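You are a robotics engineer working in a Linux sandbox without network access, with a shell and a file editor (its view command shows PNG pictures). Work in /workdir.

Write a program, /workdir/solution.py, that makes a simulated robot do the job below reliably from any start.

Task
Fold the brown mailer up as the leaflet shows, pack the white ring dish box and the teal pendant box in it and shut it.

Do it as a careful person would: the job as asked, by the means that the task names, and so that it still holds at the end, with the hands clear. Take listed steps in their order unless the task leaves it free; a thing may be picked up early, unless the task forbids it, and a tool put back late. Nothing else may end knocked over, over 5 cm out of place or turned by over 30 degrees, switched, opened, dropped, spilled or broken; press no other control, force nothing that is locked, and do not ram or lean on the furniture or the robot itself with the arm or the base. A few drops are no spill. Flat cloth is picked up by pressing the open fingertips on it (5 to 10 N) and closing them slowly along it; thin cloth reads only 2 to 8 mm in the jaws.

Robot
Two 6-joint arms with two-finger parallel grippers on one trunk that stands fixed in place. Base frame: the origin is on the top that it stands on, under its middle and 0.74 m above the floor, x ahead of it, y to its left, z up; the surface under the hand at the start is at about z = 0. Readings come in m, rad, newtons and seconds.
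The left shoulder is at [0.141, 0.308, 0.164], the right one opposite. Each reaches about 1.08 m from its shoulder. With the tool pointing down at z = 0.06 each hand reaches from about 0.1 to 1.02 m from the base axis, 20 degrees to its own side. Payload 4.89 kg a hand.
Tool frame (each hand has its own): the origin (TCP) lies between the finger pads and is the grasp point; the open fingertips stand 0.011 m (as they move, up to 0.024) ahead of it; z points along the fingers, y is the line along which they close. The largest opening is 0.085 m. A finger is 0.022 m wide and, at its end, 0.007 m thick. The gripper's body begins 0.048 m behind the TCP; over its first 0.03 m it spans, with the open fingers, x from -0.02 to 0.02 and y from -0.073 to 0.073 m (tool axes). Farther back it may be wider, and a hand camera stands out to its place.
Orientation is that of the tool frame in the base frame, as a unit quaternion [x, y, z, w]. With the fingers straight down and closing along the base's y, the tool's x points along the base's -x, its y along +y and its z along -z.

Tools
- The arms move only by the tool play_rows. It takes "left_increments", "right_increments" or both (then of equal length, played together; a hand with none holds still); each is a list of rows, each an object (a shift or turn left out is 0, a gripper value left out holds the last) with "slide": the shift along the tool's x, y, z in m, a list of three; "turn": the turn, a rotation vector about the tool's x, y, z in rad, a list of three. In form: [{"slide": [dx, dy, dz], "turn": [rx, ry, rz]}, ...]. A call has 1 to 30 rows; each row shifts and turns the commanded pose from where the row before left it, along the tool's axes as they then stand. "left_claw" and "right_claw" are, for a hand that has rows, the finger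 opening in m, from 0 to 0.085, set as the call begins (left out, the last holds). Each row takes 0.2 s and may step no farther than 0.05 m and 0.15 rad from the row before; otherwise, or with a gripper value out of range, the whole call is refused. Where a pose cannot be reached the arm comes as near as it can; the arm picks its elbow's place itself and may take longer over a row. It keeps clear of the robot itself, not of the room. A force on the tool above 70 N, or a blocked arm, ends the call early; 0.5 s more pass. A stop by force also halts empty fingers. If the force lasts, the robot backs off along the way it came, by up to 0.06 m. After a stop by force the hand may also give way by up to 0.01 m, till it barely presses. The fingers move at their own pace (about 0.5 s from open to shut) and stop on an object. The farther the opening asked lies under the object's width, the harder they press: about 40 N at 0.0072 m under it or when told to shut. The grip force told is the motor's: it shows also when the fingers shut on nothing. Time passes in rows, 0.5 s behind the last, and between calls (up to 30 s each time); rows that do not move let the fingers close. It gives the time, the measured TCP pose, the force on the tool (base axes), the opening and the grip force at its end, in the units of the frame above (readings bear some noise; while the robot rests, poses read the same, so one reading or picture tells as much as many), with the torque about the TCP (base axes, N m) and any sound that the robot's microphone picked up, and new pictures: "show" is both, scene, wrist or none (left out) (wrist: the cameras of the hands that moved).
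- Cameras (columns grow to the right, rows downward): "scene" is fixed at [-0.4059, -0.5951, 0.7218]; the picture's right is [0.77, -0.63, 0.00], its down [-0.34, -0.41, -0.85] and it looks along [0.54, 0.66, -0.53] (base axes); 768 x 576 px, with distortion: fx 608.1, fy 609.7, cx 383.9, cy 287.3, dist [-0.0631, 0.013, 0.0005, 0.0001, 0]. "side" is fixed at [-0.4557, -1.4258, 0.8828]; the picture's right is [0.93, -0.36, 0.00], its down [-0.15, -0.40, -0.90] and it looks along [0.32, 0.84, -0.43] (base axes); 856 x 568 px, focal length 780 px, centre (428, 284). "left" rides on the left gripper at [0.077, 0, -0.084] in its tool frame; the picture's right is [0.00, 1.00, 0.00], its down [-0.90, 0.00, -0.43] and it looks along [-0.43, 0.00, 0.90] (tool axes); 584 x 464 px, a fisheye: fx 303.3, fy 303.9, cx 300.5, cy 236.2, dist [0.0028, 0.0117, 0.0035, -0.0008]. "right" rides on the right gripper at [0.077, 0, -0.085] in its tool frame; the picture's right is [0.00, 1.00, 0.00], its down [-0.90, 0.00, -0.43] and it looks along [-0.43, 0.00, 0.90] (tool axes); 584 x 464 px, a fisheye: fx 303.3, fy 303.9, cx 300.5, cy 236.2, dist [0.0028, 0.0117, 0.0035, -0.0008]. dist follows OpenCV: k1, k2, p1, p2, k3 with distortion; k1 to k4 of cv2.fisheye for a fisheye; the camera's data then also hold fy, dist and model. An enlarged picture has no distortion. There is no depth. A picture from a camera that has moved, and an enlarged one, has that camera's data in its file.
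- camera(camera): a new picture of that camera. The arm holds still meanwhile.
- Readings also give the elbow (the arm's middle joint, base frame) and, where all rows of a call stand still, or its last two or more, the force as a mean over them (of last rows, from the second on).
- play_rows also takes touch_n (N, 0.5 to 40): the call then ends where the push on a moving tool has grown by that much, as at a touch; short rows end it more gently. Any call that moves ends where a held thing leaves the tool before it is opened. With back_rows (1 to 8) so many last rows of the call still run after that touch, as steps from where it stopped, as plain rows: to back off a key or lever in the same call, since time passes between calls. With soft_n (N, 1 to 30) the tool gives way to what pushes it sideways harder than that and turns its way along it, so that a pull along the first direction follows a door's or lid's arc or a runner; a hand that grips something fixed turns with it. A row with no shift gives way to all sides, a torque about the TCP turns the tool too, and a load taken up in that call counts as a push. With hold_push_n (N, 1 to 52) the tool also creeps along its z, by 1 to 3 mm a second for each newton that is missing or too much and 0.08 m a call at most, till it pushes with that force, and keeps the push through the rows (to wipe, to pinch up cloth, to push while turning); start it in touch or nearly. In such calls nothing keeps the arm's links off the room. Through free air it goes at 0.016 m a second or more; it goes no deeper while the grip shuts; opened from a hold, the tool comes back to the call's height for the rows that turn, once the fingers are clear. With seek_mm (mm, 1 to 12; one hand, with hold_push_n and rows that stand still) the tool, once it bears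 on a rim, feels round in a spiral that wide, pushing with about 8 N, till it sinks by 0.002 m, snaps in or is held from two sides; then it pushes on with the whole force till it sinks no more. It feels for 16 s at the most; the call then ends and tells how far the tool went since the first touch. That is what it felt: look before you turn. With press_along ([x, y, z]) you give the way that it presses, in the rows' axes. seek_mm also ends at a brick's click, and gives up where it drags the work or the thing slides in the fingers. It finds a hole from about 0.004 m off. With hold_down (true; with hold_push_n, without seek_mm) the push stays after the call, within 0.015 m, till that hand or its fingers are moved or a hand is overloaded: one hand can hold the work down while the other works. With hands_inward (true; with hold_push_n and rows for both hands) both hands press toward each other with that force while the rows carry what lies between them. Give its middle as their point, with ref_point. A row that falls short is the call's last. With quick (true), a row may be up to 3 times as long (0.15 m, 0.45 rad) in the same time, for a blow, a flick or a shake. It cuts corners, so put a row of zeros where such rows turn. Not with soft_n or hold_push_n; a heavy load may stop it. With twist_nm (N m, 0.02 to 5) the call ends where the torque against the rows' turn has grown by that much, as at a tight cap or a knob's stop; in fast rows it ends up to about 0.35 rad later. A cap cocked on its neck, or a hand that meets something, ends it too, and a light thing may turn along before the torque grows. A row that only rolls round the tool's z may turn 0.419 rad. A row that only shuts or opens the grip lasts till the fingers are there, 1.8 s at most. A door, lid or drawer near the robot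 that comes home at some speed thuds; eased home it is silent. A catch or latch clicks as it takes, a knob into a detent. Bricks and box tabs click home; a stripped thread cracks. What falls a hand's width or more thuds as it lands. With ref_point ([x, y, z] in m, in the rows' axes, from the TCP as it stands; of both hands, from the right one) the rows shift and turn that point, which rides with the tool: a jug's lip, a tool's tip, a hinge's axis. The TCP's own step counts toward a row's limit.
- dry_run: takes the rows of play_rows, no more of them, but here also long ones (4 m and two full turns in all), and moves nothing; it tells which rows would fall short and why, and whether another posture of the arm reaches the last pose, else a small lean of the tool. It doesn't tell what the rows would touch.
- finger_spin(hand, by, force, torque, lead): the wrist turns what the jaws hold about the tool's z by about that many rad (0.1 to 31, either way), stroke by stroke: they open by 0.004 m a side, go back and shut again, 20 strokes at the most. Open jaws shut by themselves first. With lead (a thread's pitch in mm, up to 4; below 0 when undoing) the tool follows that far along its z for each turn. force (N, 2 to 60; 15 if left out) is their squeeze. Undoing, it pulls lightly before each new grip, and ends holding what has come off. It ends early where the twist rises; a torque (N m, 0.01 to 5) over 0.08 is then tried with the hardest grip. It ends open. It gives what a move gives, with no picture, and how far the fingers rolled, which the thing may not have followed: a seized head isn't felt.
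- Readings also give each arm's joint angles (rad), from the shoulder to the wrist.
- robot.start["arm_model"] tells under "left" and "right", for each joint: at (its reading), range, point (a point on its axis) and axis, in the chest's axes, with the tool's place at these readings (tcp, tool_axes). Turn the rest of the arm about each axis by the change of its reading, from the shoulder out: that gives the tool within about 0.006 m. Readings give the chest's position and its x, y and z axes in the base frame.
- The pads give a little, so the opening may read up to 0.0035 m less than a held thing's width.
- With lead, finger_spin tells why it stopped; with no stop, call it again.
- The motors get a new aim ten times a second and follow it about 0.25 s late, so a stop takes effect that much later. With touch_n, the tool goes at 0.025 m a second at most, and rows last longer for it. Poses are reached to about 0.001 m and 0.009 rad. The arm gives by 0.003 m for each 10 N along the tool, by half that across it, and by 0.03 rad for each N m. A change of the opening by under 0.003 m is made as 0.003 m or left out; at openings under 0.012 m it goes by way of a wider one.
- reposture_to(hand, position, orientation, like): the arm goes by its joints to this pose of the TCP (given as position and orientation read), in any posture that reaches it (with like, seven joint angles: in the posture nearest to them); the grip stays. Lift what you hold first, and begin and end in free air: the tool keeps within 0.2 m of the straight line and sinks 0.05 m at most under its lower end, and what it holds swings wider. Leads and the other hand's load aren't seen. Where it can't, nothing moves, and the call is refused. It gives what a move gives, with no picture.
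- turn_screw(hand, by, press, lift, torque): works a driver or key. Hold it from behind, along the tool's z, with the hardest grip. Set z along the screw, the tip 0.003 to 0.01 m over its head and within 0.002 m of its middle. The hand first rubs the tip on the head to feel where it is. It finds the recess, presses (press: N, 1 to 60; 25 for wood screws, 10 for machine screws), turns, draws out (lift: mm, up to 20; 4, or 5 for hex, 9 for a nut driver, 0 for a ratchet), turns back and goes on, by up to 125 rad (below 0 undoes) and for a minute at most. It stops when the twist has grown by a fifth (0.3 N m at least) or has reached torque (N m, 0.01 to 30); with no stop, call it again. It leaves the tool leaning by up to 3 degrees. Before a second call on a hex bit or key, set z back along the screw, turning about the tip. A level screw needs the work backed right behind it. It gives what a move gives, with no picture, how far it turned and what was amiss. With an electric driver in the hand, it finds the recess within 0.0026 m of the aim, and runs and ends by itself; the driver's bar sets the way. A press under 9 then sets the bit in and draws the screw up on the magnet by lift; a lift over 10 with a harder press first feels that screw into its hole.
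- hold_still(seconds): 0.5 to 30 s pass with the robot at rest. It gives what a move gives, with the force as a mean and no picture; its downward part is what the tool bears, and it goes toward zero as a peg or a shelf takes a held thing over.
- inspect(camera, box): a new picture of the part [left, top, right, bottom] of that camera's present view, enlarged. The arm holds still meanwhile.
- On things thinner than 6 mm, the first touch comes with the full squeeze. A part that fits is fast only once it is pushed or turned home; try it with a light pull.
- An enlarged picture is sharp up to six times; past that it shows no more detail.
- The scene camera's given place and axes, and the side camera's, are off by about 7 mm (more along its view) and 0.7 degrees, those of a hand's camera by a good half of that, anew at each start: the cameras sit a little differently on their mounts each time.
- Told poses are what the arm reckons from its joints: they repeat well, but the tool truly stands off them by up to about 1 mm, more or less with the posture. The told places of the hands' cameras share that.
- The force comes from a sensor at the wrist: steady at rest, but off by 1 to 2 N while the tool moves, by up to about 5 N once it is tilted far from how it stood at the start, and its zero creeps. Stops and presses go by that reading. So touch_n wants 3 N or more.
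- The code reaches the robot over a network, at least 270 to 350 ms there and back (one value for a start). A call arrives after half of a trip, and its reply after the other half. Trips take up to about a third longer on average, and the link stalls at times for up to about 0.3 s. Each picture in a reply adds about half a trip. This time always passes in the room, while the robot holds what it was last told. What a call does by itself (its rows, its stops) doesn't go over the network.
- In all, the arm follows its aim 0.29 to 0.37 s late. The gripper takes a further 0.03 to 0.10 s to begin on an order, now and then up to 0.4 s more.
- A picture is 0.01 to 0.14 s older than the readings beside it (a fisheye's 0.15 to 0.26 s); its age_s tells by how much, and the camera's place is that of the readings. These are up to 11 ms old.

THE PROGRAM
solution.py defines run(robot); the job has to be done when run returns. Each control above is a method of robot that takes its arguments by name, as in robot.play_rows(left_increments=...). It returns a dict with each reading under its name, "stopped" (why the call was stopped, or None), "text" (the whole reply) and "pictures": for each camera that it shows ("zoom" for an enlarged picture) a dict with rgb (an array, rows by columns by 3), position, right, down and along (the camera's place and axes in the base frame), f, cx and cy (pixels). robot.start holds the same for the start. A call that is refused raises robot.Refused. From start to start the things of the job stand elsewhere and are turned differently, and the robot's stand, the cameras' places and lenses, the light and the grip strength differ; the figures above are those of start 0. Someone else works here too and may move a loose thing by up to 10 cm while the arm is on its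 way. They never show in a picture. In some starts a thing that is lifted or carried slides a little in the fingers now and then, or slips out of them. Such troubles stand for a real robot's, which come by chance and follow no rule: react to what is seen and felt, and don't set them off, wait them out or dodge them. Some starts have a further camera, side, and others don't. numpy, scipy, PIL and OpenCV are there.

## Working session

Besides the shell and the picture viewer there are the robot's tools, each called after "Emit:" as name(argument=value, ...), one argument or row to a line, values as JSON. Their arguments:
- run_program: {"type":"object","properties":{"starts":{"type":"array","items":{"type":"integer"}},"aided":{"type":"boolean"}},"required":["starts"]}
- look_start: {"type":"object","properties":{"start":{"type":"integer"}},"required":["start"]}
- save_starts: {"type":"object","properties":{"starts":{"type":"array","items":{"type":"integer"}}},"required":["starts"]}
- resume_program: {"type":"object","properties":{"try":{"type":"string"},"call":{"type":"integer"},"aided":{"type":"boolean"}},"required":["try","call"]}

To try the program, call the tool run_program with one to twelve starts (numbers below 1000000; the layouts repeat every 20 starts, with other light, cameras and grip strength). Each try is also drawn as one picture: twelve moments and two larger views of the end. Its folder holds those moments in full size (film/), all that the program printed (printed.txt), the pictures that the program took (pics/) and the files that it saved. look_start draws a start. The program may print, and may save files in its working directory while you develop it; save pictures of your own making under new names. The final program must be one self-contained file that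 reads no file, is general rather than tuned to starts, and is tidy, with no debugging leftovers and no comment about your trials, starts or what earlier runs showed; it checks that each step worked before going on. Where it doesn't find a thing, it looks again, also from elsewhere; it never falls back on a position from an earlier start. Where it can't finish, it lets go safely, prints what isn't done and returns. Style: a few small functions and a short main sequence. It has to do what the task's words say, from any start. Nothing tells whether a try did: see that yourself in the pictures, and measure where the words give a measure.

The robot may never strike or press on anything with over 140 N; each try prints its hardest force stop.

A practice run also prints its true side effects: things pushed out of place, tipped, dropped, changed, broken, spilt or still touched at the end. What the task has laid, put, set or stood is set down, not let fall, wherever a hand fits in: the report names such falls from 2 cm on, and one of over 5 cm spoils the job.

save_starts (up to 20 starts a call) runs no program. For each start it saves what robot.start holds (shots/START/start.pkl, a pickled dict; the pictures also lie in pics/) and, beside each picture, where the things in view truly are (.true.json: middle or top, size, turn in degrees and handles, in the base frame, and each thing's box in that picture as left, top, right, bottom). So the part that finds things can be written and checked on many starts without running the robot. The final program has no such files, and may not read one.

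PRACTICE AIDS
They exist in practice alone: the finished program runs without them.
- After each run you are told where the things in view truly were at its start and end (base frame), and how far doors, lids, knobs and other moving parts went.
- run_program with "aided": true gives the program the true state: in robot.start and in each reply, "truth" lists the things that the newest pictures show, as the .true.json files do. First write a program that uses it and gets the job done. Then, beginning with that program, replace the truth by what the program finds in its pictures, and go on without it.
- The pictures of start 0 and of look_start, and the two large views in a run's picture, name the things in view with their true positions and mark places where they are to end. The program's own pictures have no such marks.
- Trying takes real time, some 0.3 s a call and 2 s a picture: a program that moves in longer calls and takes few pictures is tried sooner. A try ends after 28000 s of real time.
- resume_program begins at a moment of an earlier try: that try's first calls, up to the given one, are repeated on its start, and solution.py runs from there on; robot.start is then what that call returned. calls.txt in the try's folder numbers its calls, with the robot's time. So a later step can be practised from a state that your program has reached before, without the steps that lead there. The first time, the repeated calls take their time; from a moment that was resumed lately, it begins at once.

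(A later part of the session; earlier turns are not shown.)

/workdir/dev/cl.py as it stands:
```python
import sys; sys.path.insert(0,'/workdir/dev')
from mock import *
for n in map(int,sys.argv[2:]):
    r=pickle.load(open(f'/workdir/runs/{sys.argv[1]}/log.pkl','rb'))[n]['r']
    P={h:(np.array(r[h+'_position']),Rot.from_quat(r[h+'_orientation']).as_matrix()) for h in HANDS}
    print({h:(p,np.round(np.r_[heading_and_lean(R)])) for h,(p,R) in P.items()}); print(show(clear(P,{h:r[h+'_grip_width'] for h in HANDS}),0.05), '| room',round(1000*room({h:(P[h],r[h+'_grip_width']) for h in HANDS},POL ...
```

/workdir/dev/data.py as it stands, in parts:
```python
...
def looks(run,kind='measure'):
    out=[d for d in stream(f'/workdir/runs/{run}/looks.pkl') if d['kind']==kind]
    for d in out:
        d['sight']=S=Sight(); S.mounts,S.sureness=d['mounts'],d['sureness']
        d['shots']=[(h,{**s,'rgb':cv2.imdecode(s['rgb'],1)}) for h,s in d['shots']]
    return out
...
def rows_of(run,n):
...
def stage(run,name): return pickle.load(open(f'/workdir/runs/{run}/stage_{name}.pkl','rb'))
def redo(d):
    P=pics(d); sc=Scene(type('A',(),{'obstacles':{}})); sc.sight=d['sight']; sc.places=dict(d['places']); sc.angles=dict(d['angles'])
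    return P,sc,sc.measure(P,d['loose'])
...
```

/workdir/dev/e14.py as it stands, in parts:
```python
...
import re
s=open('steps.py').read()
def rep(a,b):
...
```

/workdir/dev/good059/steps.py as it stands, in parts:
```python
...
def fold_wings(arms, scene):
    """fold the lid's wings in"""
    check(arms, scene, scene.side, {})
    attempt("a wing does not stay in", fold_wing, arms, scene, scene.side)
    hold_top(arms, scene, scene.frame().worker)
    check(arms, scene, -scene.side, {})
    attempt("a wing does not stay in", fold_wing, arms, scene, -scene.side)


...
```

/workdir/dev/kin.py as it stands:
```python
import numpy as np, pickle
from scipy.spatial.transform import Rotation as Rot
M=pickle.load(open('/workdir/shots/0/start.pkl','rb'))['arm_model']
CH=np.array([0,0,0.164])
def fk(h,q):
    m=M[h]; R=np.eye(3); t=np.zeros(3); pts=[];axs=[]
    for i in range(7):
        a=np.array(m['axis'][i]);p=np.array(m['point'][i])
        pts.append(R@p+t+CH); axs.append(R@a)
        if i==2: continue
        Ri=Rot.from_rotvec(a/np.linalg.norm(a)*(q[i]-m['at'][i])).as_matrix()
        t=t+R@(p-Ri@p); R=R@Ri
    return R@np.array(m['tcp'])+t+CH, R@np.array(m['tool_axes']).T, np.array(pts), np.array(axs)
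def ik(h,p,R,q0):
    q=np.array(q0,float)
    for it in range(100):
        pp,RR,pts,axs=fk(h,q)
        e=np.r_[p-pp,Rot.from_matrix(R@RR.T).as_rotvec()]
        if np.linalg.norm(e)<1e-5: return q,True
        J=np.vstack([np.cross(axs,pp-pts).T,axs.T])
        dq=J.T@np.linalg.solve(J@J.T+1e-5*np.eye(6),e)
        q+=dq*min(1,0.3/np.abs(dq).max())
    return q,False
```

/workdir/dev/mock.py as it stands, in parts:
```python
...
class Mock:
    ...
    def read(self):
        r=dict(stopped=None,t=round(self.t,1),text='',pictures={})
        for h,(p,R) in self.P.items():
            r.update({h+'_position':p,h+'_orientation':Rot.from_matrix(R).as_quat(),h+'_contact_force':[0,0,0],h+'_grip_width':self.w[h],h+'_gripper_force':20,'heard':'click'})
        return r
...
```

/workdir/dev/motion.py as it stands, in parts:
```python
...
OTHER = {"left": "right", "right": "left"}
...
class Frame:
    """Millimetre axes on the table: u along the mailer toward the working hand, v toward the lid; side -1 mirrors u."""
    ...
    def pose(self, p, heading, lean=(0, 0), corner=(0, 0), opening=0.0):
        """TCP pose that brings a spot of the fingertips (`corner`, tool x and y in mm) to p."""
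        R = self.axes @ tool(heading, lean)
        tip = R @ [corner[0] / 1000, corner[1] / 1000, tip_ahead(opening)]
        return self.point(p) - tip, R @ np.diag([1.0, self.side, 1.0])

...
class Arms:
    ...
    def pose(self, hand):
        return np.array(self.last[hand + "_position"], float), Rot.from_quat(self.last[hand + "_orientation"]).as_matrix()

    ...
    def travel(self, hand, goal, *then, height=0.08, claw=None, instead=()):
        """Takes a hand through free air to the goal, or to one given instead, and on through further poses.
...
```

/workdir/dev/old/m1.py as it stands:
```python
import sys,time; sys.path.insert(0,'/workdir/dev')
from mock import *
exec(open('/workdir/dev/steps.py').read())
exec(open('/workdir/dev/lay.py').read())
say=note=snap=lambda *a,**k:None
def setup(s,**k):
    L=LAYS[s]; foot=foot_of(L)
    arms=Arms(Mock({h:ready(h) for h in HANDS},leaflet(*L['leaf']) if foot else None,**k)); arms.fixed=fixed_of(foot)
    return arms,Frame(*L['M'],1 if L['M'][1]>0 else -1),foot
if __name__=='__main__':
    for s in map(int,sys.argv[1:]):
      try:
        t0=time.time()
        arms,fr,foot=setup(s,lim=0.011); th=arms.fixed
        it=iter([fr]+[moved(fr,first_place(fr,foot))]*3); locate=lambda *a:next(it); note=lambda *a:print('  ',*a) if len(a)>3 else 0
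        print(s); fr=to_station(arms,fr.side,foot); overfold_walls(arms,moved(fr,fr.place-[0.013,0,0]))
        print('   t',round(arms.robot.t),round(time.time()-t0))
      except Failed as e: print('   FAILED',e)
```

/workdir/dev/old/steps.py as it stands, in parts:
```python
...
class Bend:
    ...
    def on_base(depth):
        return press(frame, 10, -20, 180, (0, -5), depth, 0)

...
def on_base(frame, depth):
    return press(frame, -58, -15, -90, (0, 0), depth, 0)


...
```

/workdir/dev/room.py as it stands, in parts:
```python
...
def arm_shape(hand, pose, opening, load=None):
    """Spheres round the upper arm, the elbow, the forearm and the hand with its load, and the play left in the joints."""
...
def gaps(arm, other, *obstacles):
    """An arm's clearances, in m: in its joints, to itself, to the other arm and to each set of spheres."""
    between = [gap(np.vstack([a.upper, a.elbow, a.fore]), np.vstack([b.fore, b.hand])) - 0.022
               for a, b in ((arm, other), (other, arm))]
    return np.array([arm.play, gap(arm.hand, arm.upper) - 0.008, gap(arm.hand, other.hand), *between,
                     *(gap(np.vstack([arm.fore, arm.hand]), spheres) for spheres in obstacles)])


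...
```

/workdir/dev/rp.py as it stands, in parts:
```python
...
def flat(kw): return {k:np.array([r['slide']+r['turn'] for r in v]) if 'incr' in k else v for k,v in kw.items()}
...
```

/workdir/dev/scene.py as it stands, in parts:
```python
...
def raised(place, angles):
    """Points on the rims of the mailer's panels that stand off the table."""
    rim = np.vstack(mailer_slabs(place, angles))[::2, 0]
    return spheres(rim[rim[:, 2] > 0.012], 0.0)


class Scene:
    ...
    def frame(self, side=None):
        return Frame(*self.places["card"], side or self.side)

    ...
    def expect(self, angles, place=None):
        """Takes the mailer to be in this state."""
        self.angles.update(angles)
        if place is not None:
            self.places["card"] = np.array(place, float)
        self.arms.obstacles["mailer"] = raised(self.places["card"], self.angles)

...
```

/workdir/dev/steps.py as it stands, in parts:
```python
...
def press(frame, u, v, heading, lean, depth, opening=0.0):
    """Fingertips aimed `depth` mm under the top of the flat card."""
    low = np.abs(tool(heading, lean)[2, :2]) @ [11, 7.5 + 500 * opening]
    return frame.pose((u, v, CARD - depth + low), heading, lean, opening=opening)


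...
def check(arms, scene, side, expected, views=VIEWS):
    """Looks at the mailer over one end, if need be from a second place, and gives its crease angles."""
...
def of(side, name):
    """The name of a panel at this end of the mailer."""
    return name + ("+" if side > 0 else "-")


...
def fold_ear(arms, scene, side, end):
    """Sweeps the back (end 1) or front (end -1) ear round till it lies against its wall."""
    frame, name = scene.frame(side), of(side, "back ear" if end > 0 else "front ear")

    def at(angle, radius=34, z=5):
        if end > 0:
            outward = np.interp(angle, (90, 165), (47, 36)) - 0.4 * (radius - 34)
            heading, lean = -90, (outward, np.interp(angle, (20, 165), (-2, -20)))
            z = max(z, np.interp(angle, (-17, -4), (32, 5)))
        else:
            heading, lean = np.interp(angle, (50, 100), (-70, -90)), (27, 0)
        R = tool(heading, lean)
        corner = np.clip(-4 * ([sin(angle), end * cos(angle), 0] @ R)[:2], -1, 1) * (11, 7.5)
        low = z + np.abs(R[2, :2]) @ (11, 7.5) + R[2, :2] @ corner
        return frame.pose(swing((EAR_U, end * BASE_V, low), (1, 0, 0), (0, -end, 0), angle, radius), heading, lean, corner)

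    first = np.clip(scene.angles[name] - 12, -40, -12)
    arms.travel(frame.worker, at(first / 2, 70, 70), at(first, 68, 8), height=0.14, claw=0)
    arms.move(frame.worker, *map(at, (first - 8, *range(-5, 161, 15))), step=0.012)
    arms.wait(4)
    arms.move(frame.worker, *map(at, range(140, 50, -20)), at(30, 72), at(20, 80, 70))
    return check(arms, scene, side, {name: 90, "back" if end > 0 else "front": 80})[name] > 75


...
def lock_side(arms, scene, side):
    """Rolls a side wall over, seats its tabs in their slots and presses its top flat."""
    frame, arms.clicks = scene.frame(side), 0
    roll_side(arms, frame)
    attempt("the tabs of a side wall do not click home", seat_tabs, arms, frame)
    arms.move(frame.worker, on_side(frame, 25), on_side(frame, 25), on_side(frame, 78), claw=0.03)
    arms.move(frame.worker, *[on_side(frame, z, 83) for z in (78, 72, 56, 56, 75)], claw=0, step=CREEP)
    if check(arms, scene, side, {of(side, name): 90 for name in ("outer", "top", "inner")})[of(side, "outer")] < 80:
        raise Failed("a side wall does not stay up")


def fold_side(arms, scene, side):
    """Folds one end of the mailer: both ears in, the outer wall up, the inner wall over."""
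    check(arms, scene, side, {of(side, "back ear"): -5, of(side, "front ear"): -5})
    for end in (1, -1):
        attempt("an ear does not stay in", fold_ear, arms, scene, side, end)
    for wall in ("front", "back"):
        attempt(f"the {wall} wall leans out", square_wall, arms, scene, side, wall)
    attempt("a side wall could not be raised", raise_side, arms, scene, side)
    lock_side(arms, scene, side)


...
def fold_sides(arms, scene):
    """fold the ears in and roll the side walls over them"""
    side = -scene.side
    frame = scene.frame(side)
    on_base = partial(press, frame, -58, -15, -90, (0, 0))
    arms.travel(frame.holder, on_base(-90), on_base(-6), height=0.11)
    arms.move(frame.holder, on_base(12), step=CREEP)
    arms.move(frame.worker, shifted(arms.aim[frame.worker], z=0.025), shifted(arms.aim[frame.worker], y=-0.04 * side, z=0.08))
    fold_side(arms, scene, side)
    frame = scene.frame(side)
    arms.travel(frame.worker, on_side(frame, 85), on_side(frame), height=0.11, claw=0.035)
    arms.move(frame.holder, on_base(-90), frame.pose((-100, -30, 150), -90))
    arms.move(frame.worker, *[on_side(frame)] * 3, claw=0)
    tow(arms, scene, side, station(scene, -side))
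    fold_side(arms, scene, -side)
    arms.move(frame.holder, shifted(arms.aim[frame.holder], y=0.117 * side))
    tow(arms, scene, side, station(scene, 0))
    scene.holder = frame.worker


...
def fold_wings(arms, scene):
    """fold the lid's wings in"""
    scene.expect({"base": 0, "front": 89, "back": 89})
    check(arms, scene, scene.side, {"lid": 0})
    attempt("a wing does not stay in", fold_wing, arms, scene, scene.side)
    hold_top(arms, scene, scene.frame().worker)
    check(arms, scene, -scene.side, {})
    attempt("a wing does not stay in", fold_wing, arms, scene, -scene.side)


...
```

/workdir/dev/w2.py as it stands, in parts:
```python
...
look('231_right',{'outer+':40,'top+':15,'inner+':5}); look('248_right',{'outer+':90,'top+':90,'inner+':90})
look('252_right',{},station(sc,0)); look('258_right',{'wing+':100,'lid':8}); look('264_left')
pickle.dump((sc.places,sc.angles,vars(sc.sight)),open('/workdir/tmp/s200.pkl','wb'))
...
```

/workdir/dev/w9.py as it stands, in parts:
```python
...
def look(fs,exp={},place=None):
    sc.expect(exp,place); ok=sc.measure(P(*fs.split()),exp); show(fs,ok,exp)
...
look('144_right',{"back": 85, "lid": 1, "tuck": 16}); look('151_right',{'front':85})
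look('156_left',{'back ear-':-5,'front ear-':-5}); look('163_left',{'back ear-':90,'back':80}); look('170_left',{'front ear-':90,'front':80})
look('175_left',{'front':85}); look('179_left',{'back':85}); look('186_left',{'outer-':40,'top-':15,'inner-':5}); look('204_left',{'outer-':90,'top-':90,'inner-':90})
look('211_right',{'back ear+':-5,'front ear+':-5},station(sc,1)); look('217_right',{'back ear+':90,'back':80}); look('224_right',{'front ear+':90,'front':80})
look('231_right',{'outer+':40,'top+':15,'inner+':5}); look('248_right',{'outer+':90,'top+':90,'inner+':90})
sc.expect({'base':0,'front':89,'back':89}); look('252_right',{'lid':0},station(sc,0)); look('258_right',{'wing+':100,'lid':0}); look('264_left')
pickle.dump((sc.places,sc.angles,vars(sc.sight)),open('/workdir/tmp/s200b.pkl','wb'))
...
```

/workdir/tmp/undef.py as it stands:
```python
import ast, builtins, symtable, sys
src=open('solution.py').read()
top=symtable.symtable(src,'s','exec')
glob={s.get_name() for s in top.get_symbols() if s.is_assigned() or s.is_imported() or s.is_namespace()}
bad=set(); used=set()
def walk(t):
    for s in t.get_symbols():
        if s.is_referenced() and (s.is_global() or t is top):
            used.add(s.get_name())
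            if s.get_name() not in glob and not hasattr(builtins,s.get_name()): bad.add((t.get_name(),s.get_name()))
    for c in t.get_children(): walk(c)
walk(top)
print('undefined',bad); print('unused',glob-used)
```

View /workdir/tmp/a.png

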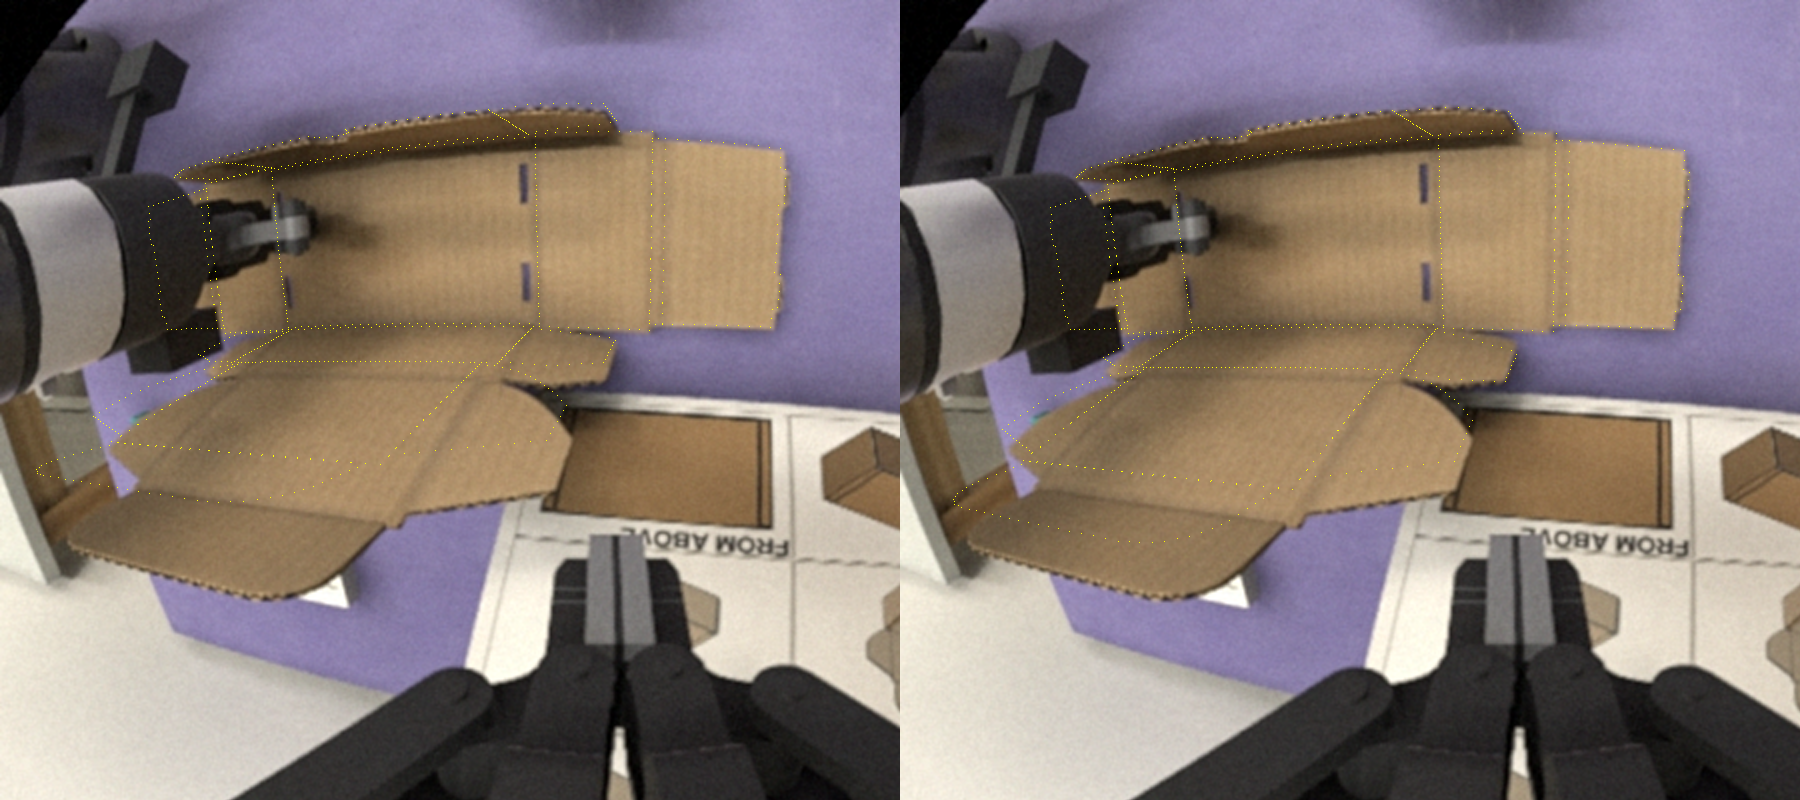

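```bash
cd /workdir/runs; for r in 050_start100 051_start120; do grep -A9 "STAGE fold_sides" $r/notes.txt | cut -c1-200; echo; done; for r in 046_* 049_* 050_* 051_*; do echo -n "${r#*start}:"; grep -A6 "STAGE fold_sides" $r/notes.txt | grep -o " [BF]=[0-9.]*" | tr -d '\n'; echo -n " | "; done; sed -n 112,124p 059_start200/calls.txt | tr '\n' ';'
```

```text
== STAGE fold_sides 120
#121 fold_sides:1193 t=331.3 l[1,-2,34]w86.0 R[0,0,1]w0.0 
#122 fold_sides:1194 t=333.0 l[1,-1,35]w86.0 R[-13,-6,41]w0.0 
#123 fold_sides:1195 t=334.5 L[1,1,0]w85.2 r[-11,-6,41]w0.0 
#124 fold_side:1172 t=337.8 L[1,1,0]w0.0 r[-10,-5,40]w0.0 M=(0.197,-0.119,0.002,-90.0,0)
   LOOK fold_side:1172 True [ 0.6 -0.4  0.4] rbe:0/-7 lfe:0/-1
#126 fold_ear:1089 t=340.3 L[1,1,1]w0.0 r[-10,-6,41]w0.0 
#127 fold_ear:1090 t=344.8 L[0,1,1]w0.0 r[-8,-7,41]w0.0 B=76.5 lbe=153.4
#128 fold_ear:1091 t=349.6 l[0,1,1]w0.0 r[-7,-6,40]w0.0 
#129 fold_ear:1092 t=352.4 L[1,0,0]w0.0 r[-7,-6,39]w0.0 M=(0.197,-0.118,0.002,-90.0,0) lbe=88.7

== STAGE fold_sides 129
#130 fold_sides:1195 t=352.1 l[1,-6,33]w86.0 R[0,-1,0]w0.0 B=79.5 M=(0.202,-0.12,0.002,-90.0,0)
#131 fold_sides:1196 t=353.9 l[1,-4,34]w86.0 R[-9,-8,41]w0.0 
#132 fold_sides:1197 t=355.6 L[3,-3,-1]w85.2 r[-7,-7,39]w0.0 M=(0.203,-0.12,0.002,-90.0,0) low=-0.0
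#133 fold_side:1174 t=359.0 L[1,-1,0]w0.0 r[-7,-6,39]w0.0 
   LOOK fold_side:1174 True [-0.3  1.7  0.2] rbe:0/-6 lfe:0/-1
#135 fold_ear:1091 t=361.9 L[2,-3,0]w0.0 r[-7,-6,39]w0.0 
#136 fold_ear:1092 t=366.5 L[1,-2,1]w0.0 r[-6,-6,38]w0.0 B=76.2 lbe=150.9
#137 fold_ear:1093 t=371.4 l[1,-2,1]w0.0 r[-5,-6,38]w0.0 
#138 fold_ear:1094 t=374.2 L[2,-2,0]w0.0 r[-4,-6,38]w0.0 M=(0.203,-0.119,0.002,-90.0,0) lbe=87.9

61: | 62: | 63: | 64: | 66: | 67: | 68: | 69: B=79.8 | 71: | 72: B=79.6 | 73: B=76.9 | 74: F=83.7 | 80: | 81: | 85: B=79.0 | 86: | 88: B=80.8 | 90: | 93: B=80.1 | 96: | 98: B=80.4 | 99: | 100: | 102: B=76.4 | 104: B=79.8 | 107: | 109: | 110: F=83.5 | 112: | 116: | 118: B=75.2 | 119: B=79.6 | 101: | 103: | 105: | 106: | 108: | 111: | 113: F=83.4 | 114: | 115: | 117: B=76.8 | 120: B=79.5 | 124: | 112 299.3 s play_rows;113 301.6 s play_rows;114 302.0 s camera;115 305.6 s play_rows;116 309.8 s play_rows;117 330.6 s hold_still;118 332.9 s play_rows;119 335.7 s play_rows;120 336.1 s camera;121 339.1 s play_rows;122 340.9 s play_rows;123 342.5 s play_rows;124 345.9 s play_rows;
```

```bash
cd /workdir/dev && sed -n 1,121p room.py && cat > w11.py <<'E'
from data import *
for run in ('050_start118','050_start102','051_start117','046_start73','050_start100','050_start107'):
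    st=stage(run,'fold_sides'); n=st['n']+1; sc=st['scene']
    poses,W,end=rows_of(run,n); h='right' if sc['side']>0 else 'left'
    fr=Frame(*sc['places']['card'],sc['side']); ob=raised(sc['places']['card'],sc['angles'])
    print(run,h,{k:round(v) for k,v in sc['angles'].items()})
    print('  ',' '.join(f"{np.round((P[h][0]-fr.origin)@fr.axes*1000).astype(int).tolist()}:{1000*gaps(arm_shape(h,P[h],0),arm_shape(OTHER[h],P[OTHER[h]],.085),ob)[-1]:.0f}".replace(' ','') for P in poses))
E
OMP_NUM_THREADS=1 python w11.py
```

```text
# Keeping the arms clear of each other and of the room

def rod(a, b, radius):
    """Spheres (x, y, z, radius) along a line."""
    centres = np.linspace(a, b, 2 + int(np.linalg.norm(np.subtract(a, b)) / radius))
    return np.c_[centres, np.full(len(centres), radius)]


POLE = np.vstack([rod((0, 0, 0.1), (-0.17, 0, 0.9), 0.02), (0, 0, 0.07, 0.052),
                  *(rod((-0.1, y, 0.09), (0.058, y, 0.09), 0.012) for y in (-0.018, 0.018))])
FEET = np.array([(*ARM_BASE[hand], 0.112, 0.115) for hand in HANDS])
LINKS = ((3, 0.065), (4, 0.07), (9, 0.06), (4, 0.06), (11, 0.042), (5, 0.042), (4, 0.042))
LINK_RADII = np.concatenate([[radius] * count for count, radius in LINKS])
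LINK_SHARES = np.vstack([np.linspace(*np.eye(14)[2 * i:2 * i + 2], count) for i, (count, _) in enumerate(LINKS)])
STRIDE = np.array([0.025, 3.5, 0.025, 8, 5, 5])
Shape = namedtuple("Shape", "upper elbow fore hand play")


def arm_shape(hand, pose, opening, load=None):
    """Spheres round the upper arm, the elbow, the forearm and the hand with its load, and the play left in the joints."""
    p, R = pose
    s = 1 if hand == "right" else -1
    shoulder, wrist = np.append(ARM_BASE[hand], 0.164), p - 0.242 * R[:, 2]
    out = (wrist - shoulder)[:2]
    azimuth = bearing(out) - s * np.degrees(np.arcsin(0.134 / max(np.hypot(*out), 0.134)))
    ahead, aside = np.array([cos(azimuth), sin(azimuth), 0]), s * np.array([-sin(azimuth), cos(azimuth), 0])
    axis = s * np.cross(R[:, 2], aside)
    knee = wrist - 0.1 * axis / np.linalg.norm(axis)
    end = knee - 0.127 * aside
    span = np.array([(end - shoulder) @ ahead, end[2] - shoulder[2]])
    reach = np.hypot(*span)
    rise = bearing(span) + np.degrees(np.arccos(min((0.425**2 + reach**2 - 0.392**2) / (0.85 * reach), 1)))
    elbow = shoulder + 0.425 * (cos(rise) * ahead + [0, 0, sin(rise)])
    ends = [(shoulder - [0, 0, 0.1], shoulder), (shoulder, shoulder + 0.16 * aside),
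            (shoulder + 0.138 * aside, elbow + 0.138 * aside), (elbow, elbow + 0.147 * aside),
            (elbow, end), (end - 0.02 * aside, knee), (knee, wrist)]
    links = np.column_stack([LINK_SHARES @ np.vstack(ends), LINK_RADII])
    half = 500 * opening
    parts = np.array([(0, k * y, z, r) for k in (-1, 1) for y, z, r in ((half, 10, 13), (half + 13, -20, 19), (45, -58, 23))]
                     + [(0, 0, z, 39 if z > -140 else 44) for z in range(-85, -266, -30)]
                     + [(82, 0, -101, 23), (-37, 0, -104, 24)]
                     + [(k * (BOXES[load][0] / 2 - 22), 0, 22, 32) for k in (-1, 1) if load]) / 1000
    twist = abs(bearing([-R[:, 0] @ axis, R[:, 1] @ axis]))
    play = min(reach - 0.152, 0.79 - reach, np.hypot(*out) - 0.19, (170 - twist) / 500)
    gripper = np.column_stack([p + parts[:, :3] @ R.T, parts[:, 3]])
    return Shape(links[:16], links[16:20] + (0, 0, 0, 0.03), links[16:], gripper, play)


def gap(a, b):
    return (cdist(a[:, :3], b[:, :3]) - a[:, 3:] - b[:, 3]).min(initial=1)


def gaps(arm, other, *obstacles):
    """An arm's clearances, in m: in its joints, to itself, to the other arm and to each set of spheres."""
    between = [gap(np.vstack([a.upper, a.elbow, a.fore]), np.vstack([b.fore, b.hand])) - 0.022
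               for a, b in ((arm, other), (other, arm))]
    return np.array([arm.play, gap(arm.hand, arm.upper) - 0.008, gap(arm.hand, other.hand), *between,
                     *(gap(np.vstack([arm.fore, arm.hand]), spheres) for spheres in obstacles)])


def polar(hand, pose):
    """Reach, azimuth, height, wrist twist and lean of a pose, seen from the arm's base."""
    p, R = pose
    heading, lean = heading_and_lean(R)
    out = p[:2] - ARM_BASE[hand]
    inward = bearing([0.3, 0] - ARM_BASE[hand])
    azimuth = inward + wrap(bearing(out) - inward)
    offset = np.sign(inward) * np.degrees(np.arcsin(0.134 / max(np.hypot(*out), 0.2)))
    return np.r_[np.hypot(*out), azimuth, p[2], wrap(heading - azimuth + offset - 180) - offset, lean]


def cartesian(hand, polar_pose):
    r, azimuth, z, twist, *lean = polar_pose
    return np.append(ARM_BASE[hand] + [r * cos(azimuth), r * sin(azimuth)], z), tool(twist + azimuth + 180, lean)


def line(a, b, stride=STRIDE):
    return np.linspace(a, b, 2 + int(np.abs((b - a) / stride).max()))[1:]


def grow(tree, target, free):
    """Extends the tree's nearest branch toward the target as far as the way is free, and gives that branch."""
    branch = tree[cdist([b[-1] / STRIDE for b in tree], [target / STRIDE]).argmin()]
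    reached = list(takewhile(free, line(branch[-1], target)))
    tree += [branch + [q] for q in reached[::-4]]
    return branch + reached[-1:]


def straighten(stops, free):
    """Drops or eases the corners of a way wherever it stays free."""
    for pull in (1, 1, 0.5, 1, 0.5, 0.25, 1):
        for k in range(len(stops) - 2, 0, -1):
            q = stops[k] + pull * ((stops[k - 1] + stops[k + 1]) / 2 - stops[k])
            if all(map(free, [*line(stops[k - 1], q), *line(q, stops[k + 1])])):
                stops[k:k + 1] = [q] if pull < 1 else []
    return stops


def route(hand, start, goal, heights, margin, gaps_at):
    """A clear way that keeps within these heights: straight over if possible, else grown at random from both ends."""
    ends = [(pose[0], gaps_at(pose)) for pose in (start, goal)]

    def free(q):
        p, R = cartesian(hand, q)
        floor = min(heights[0], *(end[2] + 2 * np.hypot(*(p - end)[:2]) for end, _ in ends))
        need = np.minimum(*(left - 0.004 + 0.05 * np.linalg.norm(p - end) for end, left in ends)).clip(max=margin)
        return p[2] > floor - 0.001 and all(gaps_at((p, R)) > need)

    first, last, chance = polar(hand, start), polar(hand, goal), np.random.default_rng(0)
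    trees = [[first]], [[last]]
    for i in range(700):
        target = first + (last - first) * chance.random(6) + STRIDE * chance.normal(0, 3, 6) if i > 1 else trees[i][0][0].copy()
        target[2] = chance.uniform(*heights) if i > 1 else max(heights[0], target[2])
        branch = grow(trees[i % 2], target, free)
        mate = grow(trees[1 - i % 2], branch[-1], free)
        if np.allclose(branch[-1], mate[-1]):
            stops = straighten((branch + mate[::-1])[::-1 if i % 2 else 1], free)
            return [cartesian(hand, q) for a, b in zip(stops, stops[1:]) for q in line(a, b, 4 * STRIDE)]
    return None
050_start118 right {'tuck': 12, 'front': 84, 'back': 80, 'base': 1, 'lid': 9}
   [171,56,239]:84 [151,48,219]:60 [131,40,198]:34 [112,28,178]:11 [92,17,158]:10 [75,1,138]:10 [57,-14,118]:4 [57,-15,76]:15 [57,-15,34]:21
050_start102 right {'front': 84, 'tuck': 19, 'back': 85, 'base': 1, 'lid': 1}
   [170,56,239]:84 [150,48,219]:59 [130,40,198]:34 [111,28,178]:12 [92,16,158]:11 [75,0,138]:11 [58,-16,118]:6 [58,-16,76]:17 [57,-16,34]:22
051_start117 left {'front': 85, 'tuck': 14, 'back': 83, 'base': 0, 'lid': 6}
   [170,59,239]:85 [150,51,219]:60 [130,42,198]:34 [111,30,178]:11 [92,17,158]:10 [75,1,137]:10 [58,-15,117]:5 [58,-15,75]:15 [58,-15,33]:21
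046_start73 left {'front': 84, 'tuck': 13, 'back': 82, 'base': 0, 'lid': 7}
   [170,60,238]:85 [150,51,218]:59 [130,43,198]:34 [111,30,178]:12 [92,18,158]:12 [74,1,138]:12 [57,-15,118]:7 [57,-15,76]:16 [57,-15,34]:22
050_start100 right {'front': 85, 'tuck': 17, 'back': 85, 'base': 1, 'lid': 0}
   [169,58,239]:83 [169,58,239]:83 [149,50,219]:58 [129,42,199]:33 [110,30,178]:12 [92,18,158]:13 [75,2,138]:10 [58,-14,117]:8 [57,-14,75]:18 [57,-14,33]:21
050_start107 left {'front': 85, 'tuck': 16, 'back': 84, 'base': 0, 'lid': 2}
   [170,58,239]:85 [150,50,219]:60 [130,41,199]:35 [111,29,178]:14 [92,17,158]:14 [75,0,138]:12 [58,-16,118]:9 [57,-16,76]:19 [57,-16,34]:24
```

```bash
cd /workdir/dev && python - <<'E'
def sub(f,a,b,n=1):
    s=open(f).read(); assert s.count(a)==n,(f,a,s.count(a)); open(f,'w').write(s.replace(a,b))
sub('steps.py','''    on_base = partial(press, frame, -58, -15, -90, (0, 0))
    arms.travel(frame.holder, on_base(-90), on_base(-6), height=0.11)
''','''    on_base, aside = partial(press, frame, -58, -15, -90, (0, 0)), frame.pose((-100, -30, 150), -90)
    arms.travel(frame.holder, aside, on_base(-70), on_base(-6), height=0.11)
''')
sub('steps.py','''on_base(-90), frame.pose((-100, -30, 150), -90))''','''on_base(-90), aside)''')
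sub('steps.py','''{of(side, "back ear"): -5, of(side, "front ear"): -5}''','''{"back": 85, of(side, "back ear"): -5, of(side, "front ear"): -5}''')
sub('steps.py','''np.clip(scene.angles[name] - 12, -40, -12)''','''np.clip(scene.angles[name] - 10, -40, -12)''')
sub('w9.py',"{'back ear-':-5,","{'back':85,'back ear-':-5,")
sub('w9.py',"{'back ear+':-5,","{'back':85,'back ear+':-5,")
E
OMP_NUM_THREADS=1 python w9.py | grep "^156\|^211\|^163" | cut -c1-170; cd ../runs; grep -H "stopped:" 04[69]_*/notes.txt 05*/notes.txt | grep -i force | cut -c1-230
```

```text
156_left True [  0.197  -0.117 -89.83 ] {'tuck': 16, 'back': 77, 'base': 0, 'lid': 1, 'back ear-': -10, 'front ear-': -2}
163_left True [  0.198  -0.117 -89.921] {'tuck': 16, 'back': 77, 'base': -1, 'lid': 1, 'back ear-': 90}
211_right True [  0.2     0.116 -90.073] {'tuck': 13, 'back': 89, 'base': 0, 'lid': -1, 'back ear+': -12, 'front ear+': -2}
049_start85/notes.txt:#183 fold_sides:1192 t=496.3 L[0,0,0]w34.7 r[-1,0,5]w0.0 M=(0.217,-0.119,0.002,-90.0,0) stopped:stopped in row 6 (right hand): the force on the tool passed its limit at 70 N (the readings are from after the
050_start104/notes.txt:#227 seat_tabs:1154 t=587.9 l[0,0,0]w9.6 R[0,0,3]w9.2 riw=96.8 rwt=83.7 stopped:stopped in row 1 (right hand): the force on the tool passed its limit at 70 N (the readings are from after the
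050_start112/notes.txt:#64 lift_edge:904 t=155.6 L[0,-1,2]w50.5 r[3,-1,3]w0.0 M=(0.06,0.208,0.002,-58.0,0) stopped:stopped in row 1 (right hand): the force on the tool passed its limit at 70 N (the readings are from after the
050_start112/notes.txt:#173 fold_sides:1198 t=466.3 L[-1,0,0]w34.7 r[0,0,0]w0.0 M=(0.215,-0.116,0.002,-90.0,0) stopped:stopped in row 6 (right hand): the force on the tool passed its limit at 70 N (the readings are from after the
051_start124/notes.txt:#185 lock_side:1167 t=496.0 L[0,0,0]w30.4 r[-1,0,4]w0.0 M=(0.212,-0.118,0.002,-89.0,0) stopped:stopped in row 3 (right hand): the force on the tool passed its limit at 70 N (the readings are from after the
```

```bash
cd /workdir/runs; for r in 049_* 050_* 051_* 058_*; do grep -A1 "match card" $r/notes.txt | grep -v "^--" | paste - - | sed "s/^/${r#*start} /" | tr -s ' ' | cut -c1-150; done
```

```text
93 match card 0.83	 LOOK lock_side:1161 True [ 1.4 -0.1 0.2] riw:90/87 lbe:0/-7
100 match card 0.85	 LOOK fold_wings:1251 True [ 1.4 -1. -0. ]
100 match card 0.84	 LOOK fold_wing:1222 True [ 1.4 -2.9 0.1] L:-1/-1 llw:6/98
108 match card 0.84	 LOOK lock_side:1169 True [ 1.5 -0. 0. ] riw:90/89
113 match card 0.74	 LOOK lock_side:1169 True [ 1.4 -0.1 0.1] riw:90/91
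115 match card 0.83	 LOOK lock_side:1169 True [-0.2 -1.5 -0.4] L:5/-1 riw:90/87 lbe:0/-6
117 match card 0.77	 LOOK lock_side:1169 True [-0.6 1.2 0. ] riw:90/87 lbe:0/-8
120 match card 0.85	 LOOK lock_side:1169 True [0.3 0.4 0.3] riw:90/87
120 match card 0.84	 LOOK fold_wings:1253 True [-0.2 1. -0.1]
164 match card 0.67	 FIND search:694 card True [ 0.146 0.106 -89.74 ] (0.149, 0.104, 0.019, -90.0, 19)
164 match card 0.8	 LOOK start_over:1022 True [-3. 1.2 0.3]
164 match card 0.83	 LOOK pinch_flap:1002 True [-1.7 0.7 0.1] F:53/45 B:0/21
165 match card 0.7	 FIND search:694 card True [ 0.106 0.174 -120.714] (0.108, 0.172, 0.016, -121.0, 16)
167 match card 0.68	 FIND search:694 card True [ 0.168 0.049 -91.242] (0.171, 0.05, 0.02, -91.0, 21)
167 match card 0.82	 LOOK start_over:1022 True [-2.6 0.1 -0.3]
167 match card 0.79	 LOOK pinch_flap:1002 True [-2.2 0.4 -0.2] F:54/41 B:-2/20
178 match card 0.68	 FIND search:694 card True [ 0.098 0.175 -119.382] (0.101, 0.172, 0.016, -120.0, 15)
```

```bash
cd /workdir/dev && cat > w12.py <<'E'
from data import *
import m1
runs=sorted(os.path.basename(r) for p in ('049','050','051') for r in glob.glob(f'/workdir/runs/{p}_*'))[int(sys.argv[1])::2]
SC=[]; _m=m1.match
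def mm(*a,**k): SC.append(_m(*a,**k)); return SC[-1]
m1.match=mm
SQ={"base":0,"front":89,"back":89}
for run in runs:
    out=[]
    for d in looks(run):
        if d['where'].startswith('lock_side'):
            T=d['T']; o=[]
            for ang,loose in ((d['angles'],d['loose']),({**d['angles'],**SQ,'lid':0},['lid']+d['loose'])):
                P,sc,ok=redo({**d,'angles':ang,'loose':loose}); e=1000*np.hypot(*(sc.places['card'][:2]-T['M'][:2]))
                o.append(f"{SC[-1]:.2f},{e:.1f}")
            out.append('>'.join(o)+f" B{T.get('B','')} F{T.get('F','')}")
    print(run[-3:],' | '.join(out),flush=True)
E
export OMP_NUM_THREADS=1; (python w12.py 0 > ../tmp/o1.txt 2>&1 & python w12.py 1 > ../tmp/o2.txt 2>&1; wait); cat ../tmp/o1.txt ../tmp/o2.txt; cd ../runs; for r in 051_start113 051_start117 050_start100; do grep -B22 -m1 "LOOK lock_side" $r/notes.txt | grep -o " [BF]=[0-9.]*" | tr -d '\n'; echo; done
```

```text
t80 
t85 0.91,1.7>0.91,0.7 B88.0 F88.0 | 0.92,1.4>0.90,1.8 B89.1 F89.2
t88 0.89,0.9>0.91,1.2 B88.0 F87.9 | 0.90,0.7>0.89,0.6 B89.1 F89.1
t93 0.83,1.4>0.91,1.2 B88.0 F88.0 | 0.94,0.4>0.94,0.4 B89.1 F89.1
t98 0.92,1.5>0.91,1.2 B88.0 F88.0 | 0.94,1.1>0.92,1.2 B89.2 F89.2
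100 0.89,2.1>0.89,1.3 B88.0 F88.0 | 0.86,1.1>0.86,1.1 B89.1 F89.1
104 0.89,2.4>0.91,1.0 B88.0 F87.9
109 0.91,1.3>0.91,0.6 B88.0 F88.0 | 0.93,1.1>0.93,1.2 B89.0 F89.1
112 0.88,0.2>0.92,0.6 B88.0 F87.9 | 0.93,1.7>0.94,0.4 B89.1 F89.1
118 0.88,0.1>0.91,1.1 B87.9 F87.9 | 0.96,1.1>0.93,0.4 B89.1 F89.2
101 0.93,0.9>0.91,1.7 B87.9 F87.9 | 0.96,0.8>0.95,0.7 B89.1 F89.1
105 0.92,0.5>0.91,1.7 B88.0 F88.0 | 0.92,1.1>0.92,1.1 B89.1 F89.1
108 0.84,1.5>0.89,1.1 B87.9 F88.0 | 0.89,1.0>0.89,1.1 B89.1 F89.2
113 0.74,1.4>0.92,1.0 B87.9 F87.9 | 0.92,1.4>0.92,1.5 B89.1 F89.1
115 0.83,1.5>0.94,1.7 B88.0 F88.0 | 0.92,0.6>0.93,0.4 B89.2 F89.3
120 0.92,0.3>0.92,1.2 B87.9 F88.0 | 0.85,0.5>0.84,1.1 B89.1 F89.1
t81 0.91,1.5>0.91,1.7 B88.0 F88.0 | 0.91,1.8>0.91,1.9 B89.1 F89.2
t86 0.89,0.4>0.91,0.9 B87.9 F88.0 | 0.93,0.3>0.91,0.4 B89.1 F89.2
t90 0.89,1.1>0.92,1.2 B87.9 F88.0 | 0.89,0.8>0.88,0.9 B89.1 F89.2
t96 0.90,0.3>0.88,0.9 B88.0 F88.0 | 0.96,1.3>0.96,1.4 B89.1 F89.2
t99 0.93,1.6>0.93,0.9 B88.0 F88.0 | 0.93,1.3>0.93,1.3 B89.1 F89.1
102 0.89,0.5>0.90,0.3 B87.9 F88.0 | 0.93,1.0>0.93,0.9 B89.1 F89.3
107 0.88,1.5>0.93,1.4 B88.0 F87.9 | 0.97,0.8>0.96,0.9 B89.2 F89.3
110 0.88,0.7>0.89,1.3 B88.0 F87.9 | 0.89,0.8>0.90,0.9 B89.2 F89.2
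116 0.93,1.9>0.93,2.1 B88.0 F88.0 | 0.95,1.9>0.94,2.0 B89.1 F89.1
119 0.91,0.1>0.90,0.7 B88.0 F88.0 | 0.92,1.0>0.92,1.1 B89.2 F89.2
103 0.93,2.2>0.94,2.3 B88.0 F88.0 | 0.92,1.5>0.92,1.5 B89.0 F89.1
106 0.93,1.3>0.92,2.0 B88.0 F88.0 | 0.96,1.1>0.96,1.1 B89.1 F89.1
111 0.92,1.5>0.89,0.6 B88.0 F87.9 | 0.96,1.2>0.95,1.3 B89.1 F89.1
114 0.92,0.8>0.91,1.0 B87.9 F87.9 | 0.90,0.9>0.90,0.4 B89.1 F89.1
117 0.77,1.3>0.87,1.3 B88.0 F87.9 | 0.89,2.2>0.89,2.2 B89.1 F89.1
124 0.91,1.6>0.91,2.2 B88.0 F88.0 | 0.92,1.2>0.92,1.2 B89.1 F89.1
 B=84.1 B=87.4 F=87.4
 F=87.1
 B=85.6 F=86.3 B=88.0
```

```bash
cd /workdir/dev && python - <<'E'
def sub(f,a,b,n=1):
    s=open(f).read(); assert s.count(a)==n,(f,a,s.count(a)); open(f,'w').write(s.replace(a,b))
sub('steps.py','''    scene.expect({"base": 0, "front": 89, "back": 89})
    check(arms, scene, scene.side, {"lid": 0})
''','''    check(arms, scene, scene.side, {})
''')
sub('steps.py','''    if check(arms, scene, side, {of(side, name): 90 for name in ("outer", "top", "inner")})[of(side, "outer")] < 80:
''','''    scene.expect({"base": 0, "front": 88.5, "back": 88.5})
    locked = {"lid": 0, **{of(side, name): 90 for name in ("outer", "top", "inner")}}
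    if check(arms, scene, side, locked)[of(side, "outer")] < 80:
''')
sub('steps.py','''"""Rolls a side wall over, seats its tabs in their slots and presses its top flat."""''','''"""Rolls a side wall over, seats its tabs in their slots and presses its top flat. That draws the long walls upright."""''')
sub('w9.py',"sc.expect({'base':0,'front':89,'back':89}); look('252_right',{'lid':0},","look('252_right',{},")
sub('w9.py',"look('204_left',{","sc.expect({'base':0,'front':88.5,'back':88.5}); look('204_left',{'lid':0,")
sub('w9.py',"look('248_right',{","sc.expect({'base':0,'front':88.5,'back':88.5}); look('248_right',{'lid':0,")
E
export OMP_NUM_THREADS=1; python w9.py | tail -9 | cut -c1-150; cd .. && ./mk -f && python tmp/undef.py; cd dev; (timeout 500 python m1.py 0 1 12 5 > ../tmp/o1.txt 2>&1 & timeout 500 python m1.py 7 13 8 10 > ../tmp/o2.txt 2>&1; wait); tail -n 12 ../tmp/o1.txt ../tmp/o2.txt | cut -c1-250
```

```text
248_right True [  0.199   0.116 -89.899] {'tuck': 14, 'back': 89, 'base': 0, 'lid': -2, 'outer+': 91, 'top+': 90, 'inner+': 90}
252_right True [  0.208  -0.001 -89.892] {'tuck': 13, 'back': 90, 'base': 0, 'lid': -2}
258_right True [  0.209  -0.002 -89.469] {'tuck': 13, 'back': 90, 'base': 0, 'lid': -3, 'wing+': 102}
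264_left True [  0.21   -0.001 -89.749] {'tuck': 13, 'back': 90, 'base': 0, 'lid': -3}
270_left True [  0.215  -0.002 -91.489] {'tuck': 13, 'back': 90, 'base': 1, 'lid': -3, 'wing-': 110}
277_left True [  0.216  -0.001 -92.089] {'tuck': 13, 'back': 91, 'base': 1, 'lid': -3, 'wing-': 112}
283_left True [  0.216  -0.001 -92.288] {'tuck': 13, 'back': 91, 'base': 0, 'lid': -3, 'wing-': 112}
290_left True [  0.216  -0.001 -92.708] {'tuck': 13, 'back': 91, 'base': 0, 'lid': -3, 'wing-': 112}
296_left True [  0.216  -0.001 -93.048] {'tuck': 14, 'back': 91, 'base': 0, 'lid': -3, 'wing-': 110}
undefined set()
unused {'run', '_'}
==> ../tmp/o1.txt <==
  t=59 pinch_flap:254>_play:153 | l elbow 6 @4/4
  t=61 lift_edge:229>_play:153 | l elbow 6 @1/7
  t=65 lift_edge:233>_play:153 | l elbow 6 @1/13
  t=66 lift_edge:235>_play:153 | l elbow 6 @1/3
  t=68 pinch_flap:260>_play:153 | l elbow 6 @1/2
  t=70 pinch_flap:261>_play:153 | l elbow 6 @1/9
  t=72 pinch_flap:262>_play:153 | l elbow 6 @1/3
   drag: nook room 58 left went to [0.14 0.83 0.33]
   drag: nook room 37 right went to [ 0.14 -0.83  0.33]
   drag: nook room 72 left went to [0.14 0.83 0.33]
  t=313 travel:209>_play:153 | l elbow 8 @8/8
   t 624 calls 213 cpu 41

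==> ../tmp/o2.txt <==
   park left [-0.128  0.152 90.   ] [-0.  0.]
   drag: nook room 66 left went to [0.14 0.83 0.33]
   drag: nook room 72 right went to [ 0.14 -0.83  0.33]
  t=274 travel:209>_play:153 | r elbow 8 @8/8
   t 585 calls 199 cpu 40
10
   park left [ -0.008   0.152 180.   ] [30. -0.]
   park left [-0.14   0.224 90.   ] [  0. -30.]
   drag: nook room 66 left went to [-0.02  0.17  0.14]
   drag: nook room 72 right went to [ 0.14 -0.83  0.33]
  t=284 travel:209>_play:153 | r elbow 8 @8/8
   t 597 calls 200 cpu 45
```

```bash
cd /workdir/dev && cat ../tmp/o1.txt ../tmp/o2.txt | grep -v "park\|drag" | grep -v "pinch_flap\|lift_edge" | cut -c1-120; cat > w13.py <<'E'
from data import *
for run in ('050_start118','050_start102','051_start117','046_start73','050_start100','050_start107'):
    st=stage(run,'fold_sides'); sc=st['scene']; h='right' if sc['side']>0 else 'left'
    fr=Frame(*sc['places']['card'],-sc['side']); ob=raised(sc['places']['card'],sc['angles']); other=arm_shape(OTHER[h],st['aim'][OTHER[h]],.085)
    print(run)
    for p in ((-58,-15,95),(-100,-30,150),(-110,-22,140),(-125,-20,130),(-100,-20,120)):
        P=fr.pose(p,-90); a=st['aim'][h]; b=press(fr,-58,-15,-90,(0,0),-70)
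        way=[(x[0]+t*(y[0]-x[0]),x[1]@Rot.from_rotvec(t*Rot.from_matrix(x[1].T@y[1]).as_rotvec()).as_matrix()) for x,y in ((a,P),(P,b)) for t in np.linspace(0,1,12)]
        print('  ',p,(1000*np.min([gaps(arm_shape(h,q,0),other,st['obstacles']['fixed'],ob) for q in way],0)).round())
E
OMP_NUM_THREADS=1 python w13.py; grep -n "elbow" mock.py kin.py cl.py | cut -c1-220
```

```text
0
  t=248 fold_ear:460>_play:153 | l elbow 6 @9/18
  t=255 fold_ear:462>_play:153 | l elbow 4 @6/9
  t=259 travel:209>_play:153 | l elbow 5 @8/8
  t=263 fold_ear:460>_play:153 | l pole 8 body/plate@3/16
  t=339 travel:209>_play:153 | r leaf 7 pad@5/5
  t=355 travel:209>_play:153 | r elbow 6 @8/8
   t 571 calls 198 cpu 49
1
  t=228 travel:209>_play:153 | r leaf 1 pad@9/9
  t=318 travel:209>_play:153 | l elbow 8 @8/8
   t 630 calls 214 cpu 51
12
  t=190 travel:209>_play:153 | r leaf 3 pad@9/9
  t=279 travel:209>_play:153 | l elbow 8 @8/8
   t 591 calls 201 cpu 58
5
  t=313 travel:209>_play:153 | l elbow 8 @8/8
   t 624 calls 213 cpu 41
7
  t=285 travel:209>_play:153 | r elbow 8 @8/8
   t 598 calls 201 cpu 41
13
  t=293 travel:209>_play:153 | r elbow 8 @8/8
   t 608 calls 201 cpu 43
8
  t=274 travel:209>_play:153 | r elbow 8 @8/8
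   t 585 calls 199 cpu 40
10
  t=284 travel:209>_play:153 | r elbow 8 @8/8
   t 597 calls 200 cpu 45
050_start118
   (-58, -15, 95) [ 30.  63. 140. 223. 199. 152.   5.]
   (-100, -30, 150) [ 25.  61. 140. 223. 203. 152.   8.]
   (-110, -22, 140) [ 25.  49. 140. 223. 203. 152.   7.]
   (-125, -20, 130) [ 21.  30. 140. 223. 203. 152.   7.]
   (-100, -20, 120) [ 27.  47. 140. 223. 203. 152.   7.]
050_start102
   (-58, -15, 95) [ 34.  62. 141. 221. 200. 154.   5.]
   (-100, -30, 150) [ 27.  58. 141. 221. 204. 154.   8.]
   (-110, -22, 140) [ 27.  47. 141. 221. 204. 154.   8.]
   (-125, -20, 130) [ 23.  29. 141. 221. 204. 154.   8.]
   (-100, -20, 120) [ 30.  45. 141. 221. 204. 154.   7.]
051_start117
   (-58, -15, 95) [ 37.  62. 141. 219. 200.  53.   5.]
   (-100, -30, 150) [ 28.  57. 141. 219. 203.  25.   8.]
   (-110, -22, 140) [ 28.  46. 141. 219. 203.  26.   7.]
   (-125, -20, 130) [ 23.  28. 141. 219. 203.  19.   7.]
   (-100, -20, 120) [ 31.  44. 141. 219. 203.  35.   7.]
046_start73
   (-58, -15, 95) [ 36.  61. 140. 218. 200.  52.   7.]
   (-100, -30, 150) [ 27.  56. 140. 218. 203.  24.  10.]
   (-110, -22, 140) [ 27.  45. 140. 218. 203.  25.   9.]
   (-125, -20, 130) [ 22.  27. 140. 218. 203.  18.   9.]
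   (-100, -20, 120) [ 30.  43. 140. 218. 203.  34.   9.]
050_start100
   (-58, -15, 95) [ 24.  55. 141. 215. 200. 147.   8.]
   (-100, -30, 150) [ 17.  52. 141. 215. 204. 147.  11.]
   (-110, -22, 140) [ 18.  40. 141. 215. 204. 147.  10.]
   (-125, -20, 130) [ 14.  21. 141. 215. 204. 147.  10.]
   (-100, -20, 120) [ 20.  37. 141. 215. 204. 147.  10.]
050_start107
   (-58, -15, 95) [ 33.  60. 141. 217. 200.  98.   8.]
   (-100, -30, 150) [ 25.  55. 141. 217. 204.  71.  11.]
   (-110, -22, 140) [ 25.  44. 141. 217. 204.  72.  10.]
   (-125, -20, 130) [ 21.  26. 141. 217. 204.  65.  10.]
   (-100, -20, 120) [ 28.  42. 141. 217. 204.  80.  10.]
mock.py:27:    return k,[('base',b-0.1*Z,b+0.02*Z,0.062),('shoulder',b+0.04*n,b+0.158*n,0.06),('upper',b+0.138*n,E+0.138*n,0.05),('elbow',E+0.027*n,E+0.147*n,0.058),
mock.py:70:        out[h[0]+' reach']=(k['r']-0.19,''); out[h[0]+' q7']=((175-abs(k['q7']))/1000,''); out[h[0]+' elbow']=((2.785-k['q4'])*0.4,'')
```

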